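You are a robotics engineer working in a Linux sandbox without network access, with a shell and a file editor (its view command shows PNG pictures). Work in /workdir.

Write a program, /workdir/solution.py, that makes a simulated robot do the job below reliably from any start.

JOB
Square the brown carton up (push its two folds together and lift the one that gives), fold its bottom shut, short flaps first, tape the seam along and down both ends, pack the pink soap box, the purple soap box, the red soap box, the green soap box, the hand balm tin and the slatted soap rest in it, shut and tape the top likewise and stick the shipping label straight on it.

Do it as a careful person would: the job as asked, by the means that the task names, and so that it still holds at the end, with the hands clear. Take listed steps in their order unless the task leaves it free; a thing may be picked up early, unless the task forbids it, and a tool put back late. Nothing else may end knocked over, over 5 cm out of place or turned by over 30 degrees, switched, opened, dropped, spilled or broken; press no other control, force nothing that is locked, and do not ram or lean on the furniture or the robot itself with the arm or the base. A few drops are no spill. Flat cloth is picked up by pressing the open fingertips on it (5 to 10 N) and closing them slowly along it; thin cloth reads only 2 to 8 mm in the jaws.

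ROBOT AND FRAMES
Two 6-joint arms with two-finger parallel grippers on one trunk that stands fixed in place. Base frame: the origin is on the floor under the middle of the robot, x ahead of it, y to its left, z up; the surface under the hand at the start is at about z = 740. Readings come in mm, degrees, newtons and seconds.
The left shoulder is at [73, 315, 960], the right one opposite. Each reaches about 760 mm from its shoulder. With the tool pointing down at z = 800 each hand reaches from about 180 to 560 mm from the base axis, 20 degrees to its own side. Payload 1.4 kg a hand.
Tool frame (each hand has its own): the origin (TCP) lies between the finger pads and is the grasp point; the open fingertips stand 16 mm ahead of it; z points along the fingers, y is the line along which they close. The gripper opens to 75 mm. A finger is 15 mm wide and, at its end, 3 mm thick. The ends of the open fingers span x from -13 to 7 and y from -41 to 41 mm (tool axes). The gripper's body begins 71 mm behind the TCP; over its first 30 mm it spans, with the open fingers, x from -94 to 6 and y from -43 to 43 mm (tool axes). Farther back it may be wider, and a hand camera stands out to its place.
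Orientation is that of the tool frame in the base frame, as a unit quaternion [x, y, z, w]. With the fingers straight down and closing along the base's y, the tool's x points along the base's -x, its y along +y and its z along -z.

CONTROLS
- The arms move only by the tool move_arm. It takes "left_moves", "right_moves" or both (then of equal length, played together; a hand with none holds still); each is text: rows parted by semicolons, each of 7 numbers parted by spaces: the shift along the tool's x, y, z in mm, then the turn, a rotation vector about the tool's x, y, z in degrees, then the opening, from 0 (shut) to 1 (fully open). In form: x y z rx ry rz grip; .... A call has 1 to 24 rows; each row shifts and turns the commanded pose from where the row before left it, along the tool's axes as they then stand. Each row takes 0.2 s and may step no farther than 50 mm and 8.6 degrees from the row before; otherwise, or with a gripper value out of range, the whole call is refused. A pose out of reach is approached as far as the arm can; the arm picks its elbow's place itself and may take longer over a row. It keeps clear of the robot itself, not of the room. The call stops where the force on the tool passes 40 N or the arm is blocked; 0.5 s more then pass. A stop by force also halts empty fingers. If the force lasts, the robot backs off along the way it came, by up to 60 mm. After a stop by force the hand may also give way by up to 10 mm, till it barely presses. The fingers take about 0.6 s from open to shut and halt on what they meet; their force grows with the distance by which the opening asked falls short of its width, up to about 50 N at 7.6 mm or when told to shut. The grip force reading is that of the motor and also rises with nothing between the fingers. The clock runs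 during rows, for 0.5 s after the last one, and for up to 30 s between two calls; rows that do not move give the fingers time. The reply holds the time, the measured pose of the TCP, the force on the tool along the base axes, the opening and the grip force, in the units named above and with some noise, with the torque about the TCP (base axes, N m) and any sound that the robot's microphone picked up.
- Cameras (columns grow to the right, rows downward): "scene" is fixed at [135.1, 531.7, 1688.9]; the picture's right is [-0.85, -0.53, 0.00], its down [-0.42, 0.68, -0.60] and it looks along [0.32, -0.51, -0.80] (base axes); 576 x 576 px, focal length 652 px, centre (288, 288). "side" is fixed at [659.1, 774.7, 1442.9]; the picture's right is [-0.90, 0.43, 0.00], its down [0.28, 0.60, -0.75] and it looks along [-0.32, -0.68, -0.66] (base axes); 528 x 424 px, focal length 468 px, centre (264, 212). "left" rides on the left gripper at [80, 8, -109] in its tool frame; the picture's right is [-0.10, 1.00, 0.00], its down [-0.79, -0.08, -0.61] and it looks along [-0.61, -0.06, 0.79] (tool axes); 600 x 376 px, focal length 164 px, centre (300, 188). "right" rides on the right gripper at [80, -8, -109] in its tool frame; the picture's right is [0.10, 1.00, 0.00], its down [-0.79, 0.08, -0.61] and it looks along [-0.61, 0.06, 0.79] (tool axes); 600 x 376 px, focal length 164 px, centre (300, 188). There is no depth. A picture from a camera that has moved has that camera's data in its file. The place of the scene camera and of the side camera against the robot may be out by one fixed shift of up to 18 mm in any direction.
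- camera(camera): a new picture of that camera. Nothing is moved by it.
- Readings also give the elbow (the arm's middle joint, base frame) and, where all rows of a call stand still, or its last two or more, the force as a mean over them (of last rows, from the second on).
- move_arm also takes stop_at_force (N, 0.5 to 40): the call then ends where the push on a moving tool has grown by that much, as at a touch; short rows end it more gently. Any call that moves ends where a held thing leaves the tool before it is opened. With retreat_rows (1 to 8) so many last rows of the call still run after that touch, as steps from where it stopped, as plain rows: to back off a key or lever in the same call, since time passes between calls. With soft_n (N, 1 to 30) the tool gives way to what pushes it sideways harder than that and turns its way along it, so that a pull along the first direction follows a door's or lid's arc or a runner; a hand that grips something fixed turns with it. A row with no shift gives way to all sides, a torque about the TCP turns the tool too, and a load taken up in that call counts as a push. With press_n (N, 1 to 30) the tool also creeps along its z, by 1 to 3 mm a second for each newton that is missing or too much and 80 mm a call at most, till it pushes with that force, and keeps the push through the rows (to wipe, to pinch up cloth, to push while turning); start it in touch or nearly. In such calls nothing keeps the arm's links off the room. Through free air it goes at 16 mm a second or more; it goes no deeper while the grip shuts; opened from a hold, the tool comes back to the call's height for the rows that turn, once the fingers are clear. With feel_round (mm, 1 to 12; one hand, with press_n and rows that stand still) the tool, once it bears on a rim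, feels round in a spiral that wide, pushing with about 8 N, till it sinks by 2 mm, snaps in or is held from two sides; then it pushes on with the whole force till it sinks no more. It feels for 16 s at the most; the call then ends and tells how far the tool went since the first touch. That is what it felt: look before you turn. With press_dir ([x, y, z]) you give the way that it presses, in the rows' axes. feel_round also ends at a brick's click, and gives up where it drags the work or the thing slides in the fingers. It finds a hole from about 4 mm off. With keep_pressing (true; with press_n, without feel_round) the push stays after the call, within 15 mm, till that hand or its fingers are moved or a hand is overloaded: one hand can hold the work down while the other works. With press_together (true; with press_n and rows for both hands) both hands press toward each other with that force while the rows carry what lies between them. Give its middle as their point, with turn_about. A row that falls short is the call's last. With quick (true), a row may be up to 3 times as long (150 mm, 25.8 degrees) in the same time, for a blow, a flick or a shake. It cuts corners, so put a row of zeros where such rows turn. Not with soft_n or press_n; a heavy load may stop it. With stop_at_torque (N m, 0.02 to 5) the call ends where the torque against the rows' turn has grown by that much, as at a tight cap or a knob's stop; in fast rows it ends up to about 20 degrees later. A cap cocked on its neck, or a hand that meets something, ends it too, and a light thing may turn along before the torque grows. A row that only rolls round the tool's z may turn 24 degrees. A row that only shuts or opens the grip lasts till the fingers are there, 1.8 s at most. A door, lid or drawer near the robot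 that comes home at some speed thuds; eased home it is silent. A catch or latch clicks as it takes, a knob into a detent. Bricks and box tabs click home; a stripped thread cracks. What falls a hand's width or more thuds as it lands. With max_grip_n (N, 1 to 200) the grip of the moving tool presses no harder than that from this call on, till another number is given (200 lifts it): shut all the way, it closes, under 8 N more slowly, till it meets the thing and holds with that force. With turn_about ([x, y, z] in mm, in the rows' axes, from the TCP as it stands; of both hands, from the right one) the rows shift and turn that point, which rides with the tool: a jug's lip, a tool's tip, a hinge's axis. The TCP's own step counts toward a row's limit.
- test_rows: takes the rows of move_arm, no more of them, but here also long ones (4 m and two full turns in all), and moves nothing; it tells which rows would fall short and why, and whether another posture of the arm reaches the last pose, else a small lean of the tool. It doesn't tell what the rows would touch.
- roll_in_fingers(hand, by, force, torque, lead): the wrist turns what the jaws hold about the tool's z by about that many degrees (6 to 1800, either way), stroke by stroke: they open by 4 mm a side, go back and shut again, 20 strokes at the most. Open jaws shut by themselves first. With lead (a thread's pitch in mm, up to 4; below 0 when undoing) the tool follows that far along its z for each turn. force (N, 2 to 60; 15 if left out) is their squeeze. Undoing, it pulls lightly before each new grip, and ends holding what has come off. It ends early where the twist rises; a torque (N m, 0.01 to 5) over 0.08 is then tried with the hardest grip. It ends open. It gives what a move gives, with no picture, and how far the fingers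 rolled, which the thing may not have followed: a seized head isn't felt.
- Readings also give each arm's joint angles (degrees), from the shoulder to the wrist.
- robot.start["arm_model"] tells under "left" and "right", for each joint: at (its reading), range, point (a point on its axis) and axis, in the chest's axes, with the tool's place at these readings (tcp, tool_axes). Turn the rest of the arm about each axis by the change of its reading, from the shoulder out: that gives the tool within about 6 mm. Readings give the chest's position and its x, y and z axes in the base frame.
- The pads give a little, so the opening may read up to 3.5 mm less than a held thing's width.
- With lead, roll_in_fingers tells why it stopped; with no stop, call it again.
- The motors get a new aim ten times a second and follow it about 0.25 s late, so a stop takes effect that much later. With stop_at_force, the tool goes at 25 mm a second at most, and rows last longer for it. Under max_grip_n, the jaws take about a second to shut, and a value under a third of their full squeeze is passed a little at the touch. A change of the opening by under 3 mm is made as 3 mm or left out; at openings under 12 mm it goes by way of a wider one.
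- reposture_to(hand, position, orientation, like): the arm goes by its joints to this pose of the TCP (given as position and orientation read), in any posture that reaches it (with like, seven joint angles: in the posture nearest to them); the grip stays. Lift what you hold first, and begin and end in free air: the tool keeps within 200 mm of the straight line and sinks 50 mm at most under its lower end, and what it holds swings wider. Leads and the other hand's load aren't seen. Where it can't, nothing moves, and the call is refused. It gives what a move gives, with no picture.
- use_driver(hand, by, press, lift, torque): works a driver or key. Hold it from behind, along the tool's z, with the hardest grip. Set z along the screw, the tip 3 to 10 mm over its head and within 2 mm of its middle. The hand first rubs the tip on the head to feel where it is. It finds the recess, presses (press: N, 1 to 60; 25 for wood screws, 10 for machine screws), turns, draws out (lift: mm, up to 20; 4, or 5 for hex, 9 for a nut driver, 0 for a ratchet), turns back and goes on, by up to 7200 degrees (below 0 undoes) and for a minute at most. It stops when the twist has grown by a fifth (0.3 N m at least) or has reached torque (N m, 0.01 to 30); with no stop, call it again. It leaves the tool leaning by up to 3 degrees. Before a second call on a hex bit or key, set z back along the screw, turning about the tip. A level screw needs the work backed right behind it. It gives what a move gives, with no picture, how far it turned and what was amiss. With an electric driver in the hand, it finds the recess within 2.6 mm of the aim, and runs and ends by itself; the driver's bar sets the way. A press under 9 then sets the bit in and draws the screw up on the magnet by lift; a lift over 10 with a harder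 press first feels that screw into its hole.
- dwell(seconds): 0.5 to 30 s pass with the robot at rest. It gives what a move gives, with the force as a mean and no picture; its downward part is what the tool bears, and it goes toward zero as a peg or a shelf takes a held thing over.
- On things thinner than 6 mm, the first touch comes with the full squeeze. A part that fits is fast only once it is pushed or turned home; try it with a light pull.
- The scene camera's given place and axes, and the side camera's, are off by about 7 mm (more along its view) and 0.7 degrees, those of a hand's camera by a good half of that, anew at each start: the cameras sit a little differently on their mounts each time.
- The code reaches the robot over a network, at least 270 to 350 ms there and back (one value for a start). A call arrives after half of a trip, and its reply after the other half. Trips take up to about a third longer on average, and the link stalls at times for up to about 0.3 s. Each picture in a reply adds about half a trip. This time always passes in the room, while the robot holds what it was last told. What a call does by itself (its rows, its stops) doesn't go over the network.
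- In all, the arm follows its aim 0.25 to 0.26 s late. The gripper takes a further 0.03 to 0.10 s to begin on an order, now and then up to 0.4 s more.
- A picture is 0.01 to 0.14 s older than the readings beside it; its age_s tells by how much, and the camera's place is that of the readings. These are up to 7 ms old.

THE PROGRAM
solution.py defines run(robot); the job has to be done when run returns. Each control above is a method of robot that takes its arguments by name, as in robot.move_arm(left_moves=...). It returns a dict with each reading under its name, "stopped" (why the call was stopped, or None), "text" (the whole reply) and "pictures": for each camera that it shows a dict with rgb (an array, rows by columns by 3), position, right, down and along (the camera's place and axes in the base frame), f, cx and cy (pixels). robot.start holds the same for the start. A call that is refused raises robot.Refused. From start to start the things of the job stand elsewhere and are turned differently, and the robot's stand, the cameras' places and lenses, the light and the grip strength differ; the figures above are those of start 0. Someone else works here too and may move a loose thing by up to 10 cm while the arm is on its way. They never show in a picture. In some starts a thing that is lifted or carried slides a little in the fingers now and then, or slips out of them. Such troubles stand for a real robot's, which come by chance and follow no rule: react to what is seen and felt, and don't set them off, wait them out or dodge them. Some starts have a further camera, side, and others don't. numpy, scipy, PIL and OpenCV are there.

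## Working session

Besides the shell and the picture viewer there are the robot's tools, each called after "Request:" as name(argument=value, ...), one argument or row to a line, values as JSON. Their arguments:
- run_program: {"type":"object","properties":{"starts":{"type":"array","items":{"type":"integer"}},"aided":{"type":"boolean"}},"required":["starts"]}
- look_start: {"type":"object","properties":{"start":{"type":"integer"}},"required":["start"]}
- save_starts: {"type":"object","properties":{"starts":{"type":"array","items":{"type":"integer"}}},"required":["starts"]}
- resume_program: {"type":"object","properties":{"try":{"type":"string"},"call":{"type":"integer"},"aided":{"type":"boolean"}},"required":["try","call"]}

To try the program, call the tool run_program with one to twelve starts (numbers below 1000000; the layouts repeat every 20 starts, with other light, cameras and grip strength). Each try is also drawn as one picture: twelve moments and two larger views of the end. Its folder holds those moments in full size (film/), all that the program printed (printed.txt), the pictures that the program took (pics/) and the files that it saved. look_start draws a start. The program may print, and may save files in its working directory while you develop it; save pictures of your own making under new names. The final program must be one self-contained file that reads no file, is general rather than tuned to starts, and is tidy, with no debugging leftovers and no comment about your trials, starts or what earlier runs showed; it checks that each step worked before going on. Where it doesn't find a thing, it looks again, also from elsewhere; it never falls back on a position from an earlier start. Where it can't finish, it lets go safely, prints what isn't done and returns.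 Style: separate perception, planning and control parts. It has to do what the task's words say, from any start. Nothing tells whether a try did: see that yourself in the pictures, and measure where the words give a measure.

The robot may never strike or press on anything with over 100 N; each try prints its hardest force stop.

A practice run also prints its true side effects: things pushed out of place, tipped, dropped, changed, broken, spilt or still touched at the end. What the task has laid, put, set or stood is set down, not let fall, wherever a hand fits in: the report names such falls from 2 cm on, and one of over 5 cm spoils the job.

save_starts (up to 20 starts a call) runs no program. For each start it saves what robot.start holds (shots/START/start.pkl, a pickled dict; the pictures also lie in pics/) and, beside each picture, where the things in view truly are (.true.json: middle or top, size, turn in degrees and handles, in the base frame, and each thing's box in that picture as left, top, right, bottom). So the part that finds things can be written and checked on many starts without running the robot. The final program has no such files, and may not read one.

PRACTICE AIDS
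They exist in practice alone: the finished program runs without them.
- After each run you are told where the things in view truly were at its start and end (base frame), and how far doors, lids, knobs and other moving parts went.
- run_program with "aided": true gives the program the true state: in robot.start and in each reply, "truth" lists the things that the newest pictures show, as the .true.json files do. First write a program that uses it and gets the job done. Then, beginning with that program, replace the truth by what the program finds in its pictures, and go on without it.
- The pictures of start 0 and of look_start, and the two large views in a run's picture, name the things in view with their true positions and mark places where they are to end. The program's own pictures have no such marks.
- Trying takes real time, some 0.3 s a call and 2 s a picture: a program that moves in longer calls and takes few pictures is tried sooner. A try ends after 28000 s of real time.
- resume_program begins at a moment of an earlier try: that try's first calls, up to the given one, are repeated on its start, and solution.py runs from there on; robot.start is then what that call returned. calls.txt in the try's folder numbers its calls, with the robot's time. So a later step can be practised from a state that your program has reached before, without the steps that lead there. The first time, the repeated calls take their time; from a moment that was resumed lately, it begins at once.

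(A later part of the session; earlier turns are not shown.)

```bash
cd /workdir && ls && wc -l src/*
```

```text
__pycache__
base.py
dev
dr
dry.py
exp.py
exp0.py
kin.py
lg
lib1.py
mk
old
pics
rs
runs
sh
shots
solution.py
src
start0
tmp
tools.py
   106 src/a_geometry.py
   155 src/b_arm.py
   221 src/c_things.py
   270 src/d_vision.py
   163 src/e_find.py
    54 src/f_plan.py
   414 src/g_poses.py
   117 src/h_arms.py
   162 src/i_cell.py
   320 src/j_steps.py
   346 src/k_steps.py
    78 src/m_run.py
   122 src/y_dev.py
  2528 total
```

```bash
cd /workdir && cat src/a_geometry.py src/b_arm.py src/c_things.py
```

```text
import contextlib
import copy
import functools
import itertools
import math

import cv2
import numpy as np
from scipy.spatial.distance import cdist
from scipy.spatial.transform import Rotation

# --------------------------------------------------------------------------------------
# Geometry (mm, degrees, newtons; base frame unless said otherwise)
# --------------------------------------------------------------------------------------
X, Y, Z = np.eye(3)
SIDE = {"left": 1, "right": -1}
HANDS = tuple(SIDE)


def vec(*v):
    return np.array(v, float)


def unit(v):
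    return np.asarray(v, float) / np.linalg.norm(v)


def sin(deg):
    return math.sin(math.radians(deg))


def cos(deg):
    return math.cos(math.radians(deg))


def wrap(deg, period=360.0):
    return (deg + period / 2) % period - period / 2


def rot(axis, deg):
    """The turn about a unit axis."""
    return cv2.Rodrigues(axis * math.radians(deg))[0]


def rotvec(R):
    return np.degrees(Rotation.from_matrix(R).as_rotvec())


def from_rotvec(v):
    return cv2.Rodrigues(np.radians(np.asarray(v, float)))[0]


def heading(v):
    return math.degrees(math.atan2(v[1], v[0]))


def cross_matrix(v):
    return np.array([[0, -v[2], v[1]], [v[2], 0, -v[0]], [-v[1], v[0], 0]], float)


DOWN = np.diag([-1.0, 1.0, -1.0])


class Pose:
    """A rigid placement. pose @ other chains two of them, pose(x, y, z) places a point."""

    def __init__(self, p=(0, 0, 0), R=None):
        self.p = np.array(p, float)
        self.R = np.eye(3) if R is None else np.array(R, float)

    def __matmul__(self, other):
        return Pose(self.p + self.R @ other.p, self.R @ other.R)

    def __call__(self, *point):
        return self.apply(vec(*point))

    def apply(self, points):
        return np.asarray(points, float) @ self.R.T + self.p

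    def inv(self):
        return Pose(-self.R.T @ self.p, self.R.T)

    def shifted(self, by):
        return Pose(self.p + by, self.R)

    def turned(self, R, about):
        return Pose(about + R @ (self.p - about), R @ self.R)

    def toward(self, other, part):
        turn = from_rotvec(rotvec(self.R.T @ other.R) * part)
        return Pose(self.p + (other.p - self.p) * part, self.R @ turn)

    @property
    def yaw(self):
        return heading(self.R[:, 0])


def upright(p, yaw):
    return Pose(p, rot(Z, yaw))


def apart(a, b, reach=150.0):
    """About how far a point within reach of the origin moves between two poses."""
    return np.linalg.norm(a.p - b.p) + reach * math.radians(np.linalg.norm(rotvec(a.R.T @ b.R)))


# --------------------------------------------------------------------------------------
# The arms' build
# --------------------------------------------------------------------------------------
SHOULDER_OUT, UPPER_ARM, FOREARM, FOREARM_RISE, WRIST_LINK = 20.0, 264.0, 245.0, 60.0, 74.0
TCP_FROM_WRIST = vec(44, 0, 166)
HAND_MASS_CENTRE = vec(-40, 0, -100)
FINGERTIP = 16.0
FULL_OPENING = 75.0
# azimuth, shoulder, elbow, wrist pitch, wrist swing, roll
JOINT_LOW = vec(-140, -88, 2, -86, -88, -118)
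JOINT_HIGH = vec(140, 118, 175, 86, 88, 118)
JOINT_STIFFNESS = vec(300, 300, 300, 15, 14, 11)  # N m per radian
WRIST_SAG = vec(0, 0, 0, 0.0037, 0.0037, 0)  # degrees per mm of the hand's lever
TOOL_AT_ZERO = np.array([[0, 0, 1], [0, 1, 0], [-1, 0, 0]], float)


def other(hand):
    return HANDS[1 - HANDS.index(hand)]


def arm_base(hand):
    return vec(60, 300 * SIDE[hand], 960)


def joints_for(hand, pose, longer=0.0, reached=False):
    """The joint angles that give this tool pose; None beyond the arm's length, unless it is known to be reached."""
    wrist = pose.apply(-TCP_FROM_WRIST) - arm_base(hand)
    azimuth = heading(wrist)
    R = rot(Z, -azimuth) @ pose.R
    swing = np.degrees(np.arcsin(max(-1, min(1, R[1, 2]))))
    pitch = heading((R[0, 2], -R[2, 2]))
    out = math.hypot(*wrist[:2]) - SHOULDER_OUT - longer - WRIST_LINK * cos(pitch)
    up = wrist[2] + WRIST_LINK * sin(pitch)
    fore, span = math.hypot(FOREARM, FOREARM_RISE), math.hypot(out, up)
    if not (reached or 40 < span < UPPER_ARM + fore - 3):
        return None
    bend = math.acos(min(1, (UPPER_ARM ** 2 + span ** 2 - fore ** 2) / (2 * UPPER_ARM * span)))
    upper = heading((out, up)) + math.degrees(bend)
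    lower = heading((out - UPPER_ARM * cos(upper), up - UPPER_ARM * sin(upper)))
    lower -= heading((FOREARM, FOREARM_RISE))
    roll = heading(((rot(Y, pitch) @ rot(Z, swing) @ TOOL_AT_ZERO).T @ R)[:, 0])
    return vec(azimuth, 90 - upper, upper - lower, pitch + lower, swing, roll)


def arm_chain(hand, q, longer=0.0):
    """The tool pose, and a point and the direction of each joint's axis."""
    p, R = arm_base(hand), np.eye(3)
    links = (((0, 0, 0), Z, q[0]), ((SHOULDER_OUT + longer, 0, 0), Y, q[1] - 90), ((UPPER_ARM, 0, 0), Y, q[2]),
             ((FOREARM, 0, FOREARM_RISE), Y, q[3]), ((WRIST_LINK, 0, 0), Z, q[4]), ((0, 0, 0), X, q[5]))
    points, axes = np.empty((2, 6, 3))
    for i, (offset, axis, angle) in enumerate(links):
        p, R = p + R @ offset, R @ rot(axis, angle)
        points[i], axes[i] = p, R @ axis
    R = R @ TOOL_AT_ZERO
    return Pose(p + R @ TCP_FROM_WRIST, R), points, axes


def joint_torques(points, axes, force, at):
    """The torque (N mm) that a force at a point puts on each joint."""
    return ((at - points) @ cross_matrix(force) * axes).sum(axis=1)


class Arm:
    """An arm as it truly stands. Its readings are off by small errors that calibration finds:
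    six joint offsets, the tool's shift in a middling pose, the base's tilt, the length, the camera's mount."""

    SPREAD = vec(0.3, 0.4, 0.4, 2.2, 2.2, 2.8, 2.5, 2.5, 5, 0.3, 0.3, 1, 3.5, 3.5, 8, 0.3, 0.3, 0.3)

    def __init__(self, hand, given_mount, errors=None):
        self.hand, self.given_mount = hand, given_mount
        self.errors = np.zeros(len(self.SPREAD)) if errors is None else errors
        side = SIDE[hand]
        usual = vec(0, 0.45, 0, 0, 0, 0, 0.5, -1.5 * side, -3.8, 0.2 * side, -0.5, -2.5, 0, 0, 0, 0, 0, 0)
        self.offsets, shift, tilt, (self.longer,), mount = np.split(usual + self.errors, (6, 9, 11, 12))
        self.mount = given_mount @ Pose(mount[:3], from_rotvec(mount[3:]))
        middling = Pose((380, 300 * side, 850), DOWN)
        drift = arm_chain(hand, joints_for(hand, middling) + self.offsets)[0].p - middling.p
        self.stand = Pose(shift - drift).turned(from_rotvec((*tilt, 0)), arm_base(hand))
        self.unstand = self.stand.inv()

    def _slack(self, q):
        pose, points, axes = arm_chain(self.hand, q)
        return self.offsets + WRIST_SAG * joint_torques(points, axes, -Z, pose.apply(HAND_MASS_CENTRE))

    def at(self, q):
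        """Where the tool truly is at these joint readings."""
        return self.stand @ arm_chain(self.hand, q + self._slack(q), self.longer)[0]

    def joints(self, pose):
        """The joint readings at which the tool truly has this pose, or None beyond the arm's length."""
        q = joints_for(self.hand, self.unstand @ pose, self.longer)
        return None if q is None else q - self._slack(q)

    def true(self, read):
        return self.at(joints_for(self.hand, read, reached=True))

    def to_read(self, pose):
        q = self.joints(pose)
        return pose if q is None else arm_chain(self.hand, np.clip(q, JOINT_LOW, JOINT_HIGH))[0]

    def margin(self, pose):
        """Degrees left to the nearest joint stop; below zero where the pose is out of reach."""
        q = self.joints(pose)
        return -99.0 if q is None else min((q - JOINT_LOW).min(), (JOINT_HIGH - q).min())


def under_load(hand, pose, *loads):
    """What to aim at so that the soft arm rests at pose while it exerts loads: (force, point)."""
    q = joints_for(hand, pose)
    if q is None:
        return pose
    _, points, axes = arm_chain(hand, q)
    torque = sum(joint_torques(points, axes, force, at) for force, at in loads) / 1000
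    return arm_chain(hand, q + np.degrees(torque / JOINT_STIFFNESS))[0]


def tip_pose(point, R, tip=(0, 0, FINGERTIP)):
    """The tool pose that puts the middle between the fingertips, or another spot of the tool, at this point."""
    return Pose(point - R @ tip, R)


@functools.cache
def hand_balls(opening):
    """Balls (x, y, z, radius) in the tool frame that cover a hand; the first three cover its camera."""
    balls = [(82, 0, -112, 20), (45, 0, -109, 9), (15, 0, -109, 9), (-44, 0, -120, 33), (-44, 0, -160, 36)]
    balls += [(x, y, -86, 18) for x in (-79, -56, -32, -9) for y in (-28, 0, 28)]
    for side in (1, -1):
        for x, y, z, r in ((2, 1.5, 13, 3), (-7, 1.5, 13, 3), (1, 3, 0, 6), (-11, 3, 0, 6), (-2, 6, -20, 9),
                           (-22, 6, -20, 9), (-5, 11, -44, 13), (-32, 11, -44, 13), (-8, 12, -62, 13),
                           (-45, 12, -62, 13), (-82, 10, -64, 12)):
            balls.append((x, side * (opening / 2 + y), z, r))
    return np.array(balls, float)


def placed(pose, balls):
    balls = np.reshape(balls, (-1, 4))
    return np.c_[pose.apply(balls[:, :3]), balls[:, 3]]


def arm_balls(hand, pose, opening):
    """Balls in the base frame that cover the hand, the wrist and the forearm."""
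    balls = placed(pose, hand_balls(round(opening)))
    q = joints_for(hand, pose)
    if q is None:
        return balls
    _, points, axes = arm_chain(hand, q)
    wrist = [(*(points[4] + 54 * axes[4]), 33), (*points[3], 48), (*points[2], 55)]
    fore = [(*(points[2] + (points[3] - points[2]) * part), 42) for part in (0.25, 0.5, 0.75)]
    return np.vstack([balls, wrist, fore])


def ball_gap(a, b):
    return (cdist(a[:, :3], b[:, :3]) - a[:, None, 3] - b[None, :, 3]).min()


# --------------------------------------------------------------------------------------
# The things of the job
# --------------------------------------------------------------------------------------
TABLE = 740.0
SHEET_LEAN = 32.0


class Solid:
    """A box, or a drum round its z axis. stuff says how it looks; without stuff it only hides and hinders."""

    def __init__(self, pose, size, stuff=None, drum=False):
        self.pose, self.size, self.stuff, self.drum = pose, np.array(size, float), stuff, drum


class Solids:
    """Several solids, stacked for quick questions."""

    def __init__(self, solids):
        self.R = np.array([s.pose.R for s in solids])
        self.p = np.array([s.pose.p for s in solids])
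        self.half = np.array([s.size for s in solids]) / 2
        self.drums = np.array([s.drum for s in solids])

    def gaps(self, balls):
        """The distance from each ball to the nearest solid."""
        local = np.abs((balls[None, :, :3] - self.p[:, None]) @ self.R)
        local[self.drums, :, :2] = np.linalg.norm(local[self.drums, :, :2], axis=2, keepdims=True) * (1, 0)
        beyond = local - self.half[:, None]
        distance = np.linalg.norm(np.maximum(beyond, 0), axis=2) + np.minimum(beyond.max(axis=2), 0)
        return (distance - balls[:, 3]).min(axis=0)

    def gap(self, balls):
        return self.gaps(balls).min()

    def hits(self, origin, rays):
        """How far along each ray (in ray lengths) each solid is met."""
        start = (origin - self.p)[:, None] @ self.R
        ahead = rays[None] @ self.R + 1e-9
        a, b = (-self.half[:, None] - start) / ahead, (self.half[:, None] - start) / ahead
        if self.drums.any():
            s, d, radius = start[self.drums, :, :2], ahead[self.drums, :, :2], self.half[self.drums, :1]
            middle = -(s * d).sum(axis=2) / (d * d).sum(axis=2)
            chord = np.sqrt(np.maximum(middle ** 2 - ((s * s).sum(axis=2) - radius ** 2) / (d * d).sum(axis=2), 0))
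            a[self.drums, :, 0], b[self.drums, :, 0] = middle - chord, middle + chord
        near, far = np.minimum(a, b).max(axis=2), np.maximum(a, b).min(axis=2)
        return np.where((near < far) & (near > 0), near, np.inf)


class Room:
    """What stands where: the solids and the pose of each thing, by name."""

    def __init__(self):
        self.poses = {}
        self.solids = {"table": [Solid(Pose((500, 0, TABLE - 50)), (1400, 2400, 100))],
                       "robot": [Solid(Pose((20, 0, 804)), (292, 760, 124)), Solid(Pose((0, 0, 1200)), (60, 60, 700))]
                       + [Solid(Pose(arm_base(hand) - 60 * Z), (110, 110, 120), drum=True) for hand in HANDS]}

    def put(self, name, pose, solids=None):
        self.poses[name] = pose
        self.solids[name] = SHAPES[name](pose) if solids is None else solids

    def remove(self, name):
        self.solids.pop(name, None)

    def without(self, *names):
        return [solid for name, solids in self.solids.items() if name not in names for solid in solids]

    def floor_under(self, point, but):
        """The height of the top of what lies under a point of the bench, within a hand's width."""
        above = vec(*point[:2], TABLE + 100)
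        return above[2] - Solids(self.without(but, "robot")).hits(above, -Z[None]).min()

    def obstacles(self, *but):
        return Solids(self.without(*but))


# The carton's own frame lies in the middle of the squared tube: x across the seam, y along it, z through it.
CARD = 3.5
HALF_WIDTH, HALF_LENGTH, FLAP = 81.7, 111.7, 80.0  # to the middle of the card
LONG_HINGE, SHORT_HINGE = 50.5, 46.5
NEAR, FAR, RIGHT, LEFT = range(4)  # the long flaps at -x and +x, the short ones at -y and +y
OPEN, SHUT = (0, 0, 0, 0), (90, 90, 90, 90)
ON_FLAPS, ON_BOTTOM = LONG_HINGE + FLAP + 0.5, LONG_HINGE + CARD / 2  # height of the middle as it stands
FLAT_SHEAR = 2.0
FOLD_LEFT, FOLD_RIGHT = 110.0, -270.0  # of the flat carton, from the middle of the wall that lies lowest


def carton_solids(middle, upper=OPEN, lower=OPEN, shear=90.0):
    across = vec(sin(shear), -cos(shear), 0) * (HALF_WIDTH - CARD / 2)
    first = -X * (HALF_WIDTH - CARD / 2)
    along = Y * (HALF_LENGTH - CARD / 2)
    walls = ((first, 180), (first + 2 * across, 0), (first + across - along, shear + 180), (first + across + along, shear))
    solids = []
    for i, (centre, facing) in enumerate(walls):
        length, hinge = (2 * HALF_LENGTH, LONG_HINGE) if i < 2 else (2 * HALF_WIDTH, SHORT_HINGE)
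        wall = middle @ upright(centre, facing) @ Pose(X * CARD / 2)
        solids.append(Solid(wall, (CARD, length, 2 * hinge), "card"))
        for end, angle in ((1, upper[i]), (-1, lower[i])):
            flap = wall @ Pose(end * hinge * Z, rot(Y, -end * angle)) @ Pose(end * FLAP / 2 * Z)
            solids.append(Solid(flap, (CARD, length - 9, FLAP), "card"))
    return solids


def lying_carton(place, shear=FLAT_SHEAR):
    """The carton on a long wall, an open end toward the robot; place is under the middle of that wall."""
    return carton_solids(place @ Pose(Z * (HALF_WIDTH + CARD / 2), np.c_[Z, Y, -X]), shear=shear)


class Carton:
    """The standing carton: its place on the table, whether it stands on open flaps, how its upper flaps lie
    and whether they are taped, and the angle between its walls."""

    def __init__(self, place, on_flaps, flaps=OPEN):
        self.place, self.on_flaps, self.flaps, self.shear = place, on_flaps, tuple(flaps), 90.0
        self.taped = False
        self.middle = ON_FLAPS if on_flaps else ON_BOTTOM
        self.long_hinge, self.short_hinge = self.middle + LONG_HINGE, self.middle + SHORT_HINGE
        self.top = self.long_hinge + CARD / 2

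    def at(self, place=None, flaps=None, shear=None):
        carton = copy.copy(self)
        carton.place, carton.shear = place or self.place, shear or self.shear
        carton.flaps = self.flaps if flaps is None else tuple(flaps)
        return carton

    def flap(self, which, angle):
        """An upper flap's frame: origin in the middle of its crease, x out of its outer face, z toward its edge."""
        out, height = (HALF_WIDTH, self.long_hinge) if which in (NEAR, FAR) else (HALF_LENGTH, self.short_hinge)
        return self.place @ upright(height * Z, (180, 0, -90, 90)[which]) @ Pose(out * X, rot(Y, -angle))

    def variants(self):
        """The ways in which a step that was broken off may have left the flaps."""
        states = [SHUT] if self.taped else [self.flaps, OPEN, (0, 0, 50, 50), (0, 0, 92, 92), (0, 31, 88, 88),
                                            (18, 31, 88, 88), (52, 52, 88, 88), SHUT]
        return [self.at(flaps=flaps) for flaps in states]

    def holds(self, point):
        return all(np.abs(self.place.inv().apply(point)[:2]) < (HALF_WIDTH, HALF_LENGTH))

    def attitude(self):
        return Pose(Z * self.middle)

    def solids(self):
        middle = self.place @ self.attitude() @ Pose(Y * HALF_WIDTH * cos(self.shear))
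        return carton_solids(middle, self.flaps, OPEN if self.on_flaps else SHUT, self.shear)


class CartonOnEnd(Carton):
    """The carton halfway turned over: on an end wall, its open flaps pointing along y."""

    def __init__(self, place):
        super().__init__(place, on_flaps=False)
        self.middle = HALF_LENGTH + CARD / 2

    def variants(self):
        return [self]

    def attitude(self):
        return Pose(Z * self.middle, rot(X, -90) @ rot(Z, 90 - self.shear))


def resting(size, stuff):
    return lambda place: [Solid(place @ Pose(Z * size[2] / 2), size, stuff)]


# The gun's frame: origin in the handle, x toward the head, z along the roller's axle (up where it lies).
BOARD = 11.0
GUN_HALF, GUN_WEIGHT, GUN_MASS_CENTRE = 29.0, 4.8, vec(124, 10, 0)
ROLL, ROLL_RADIUS = vec(130, 25.5, 0), 53.0
ROLLER, ROLLER_RADIUS = vec(232, -31.5, 0), 14.0
HANDLE_WIDTH, TAPE_WIDTH = 24.0, 48.0


def gun_solids(gun):
    return [Solid(gun @ Pose((6.5, 0, 0)), (125, HANDLE_WIDTH, 26), "red"),
            Solid(gun @ Pose(ROLL), (2 * ROLL_RADIUS, 2 * ROLL_RADIUS, 52), "tape", drum=True),
            Solid(gun @ Pose(ROLL + 26 * Z), (74, 74, 3), "red", drum=True),
            Solid(gun @ Pose((215, -24, 0)), (62, 44, 56))]


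def hanging_gun_solids(gun):
    """The gun as it shows from the front: its handle, its roll, and the tape that runs from there to the roller."""
    return gun_solids(gun)[:2] + [Solid(gun @ Pose((198.5, 5.5, 0), rot(Z, -64)), (96, 1, TAPE_WIDTH), "tape"),
                                  Solid(gun @ Pose(ROLLER), (26, 22, TAPE_WIDTH), "tape")]


# The label's frame: origin in its middle, x along it, into the feeder.
LABEL_SIZE, FEEDER_HEIGHT = vec(114, 76, 0.3), 75.0


def feeder_solids(label):
    return [Solid(label, LABEL_SIZE, "white"),
            Solid(label @ Pose((30, 0, -FEEDER_HEIGHT / 2 - 0.5)), (110, 120, FEEDER_HEIGHT), "dark")]


# The goods, in the order of packing. Each one's frame lies under its middle, with x along it.
SOAP, TIN, REST = (82, 54, 31), (49, 49, 24), (90, 52, 19)
GOODS = {"pink soap box": SOAP, "purple soap box": SOAP, "red soap box": SOAP, "green soap box": SOAP,
         "hand balm tin": TIN, "slatted soap rest": REST}


def tin_solids(place):
    return [Solid(place @ Pose(Z * (TIN[2] - 1)), (47, 47, 2), "white", drum=True),
            Solid(place @ Pose(Z * (TIN[2] / 2 - 1)), (TIN[0], TIN[1], TIN[2] - 2), drum=True)]


def rest_solids(place):
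    return [Solid(place @ Pose((x, 0, REST[2] - 2.5)), (10, REST[1], 5), "slats") for x in range(-40, 41, 16)]


def wall_solids(board):
    """The wall that stands beyond the tool board, with more room left at its door, where the elbow swings."""
    return [Solid(Pose((x, board.p[1] - out - 200, 1100)), (800, 400, 1000)) for x, out in ((550, 250), (-250, 200))]


SHAPES = {name: resting(SOAP, name.split()[0]) for name in GOODS if "box" in name}
SHAPES.update({"hand balm tin": tin_solids, "slatted soap rest": rest_solids, "carton": lying_carton,
               "goods board": resting((330, 170, BOARD), "wood"), "tool board": resting((320, 250, BOARD), "wood"),
               "gun": gun_solids, "feeder": feeder_solids})
```

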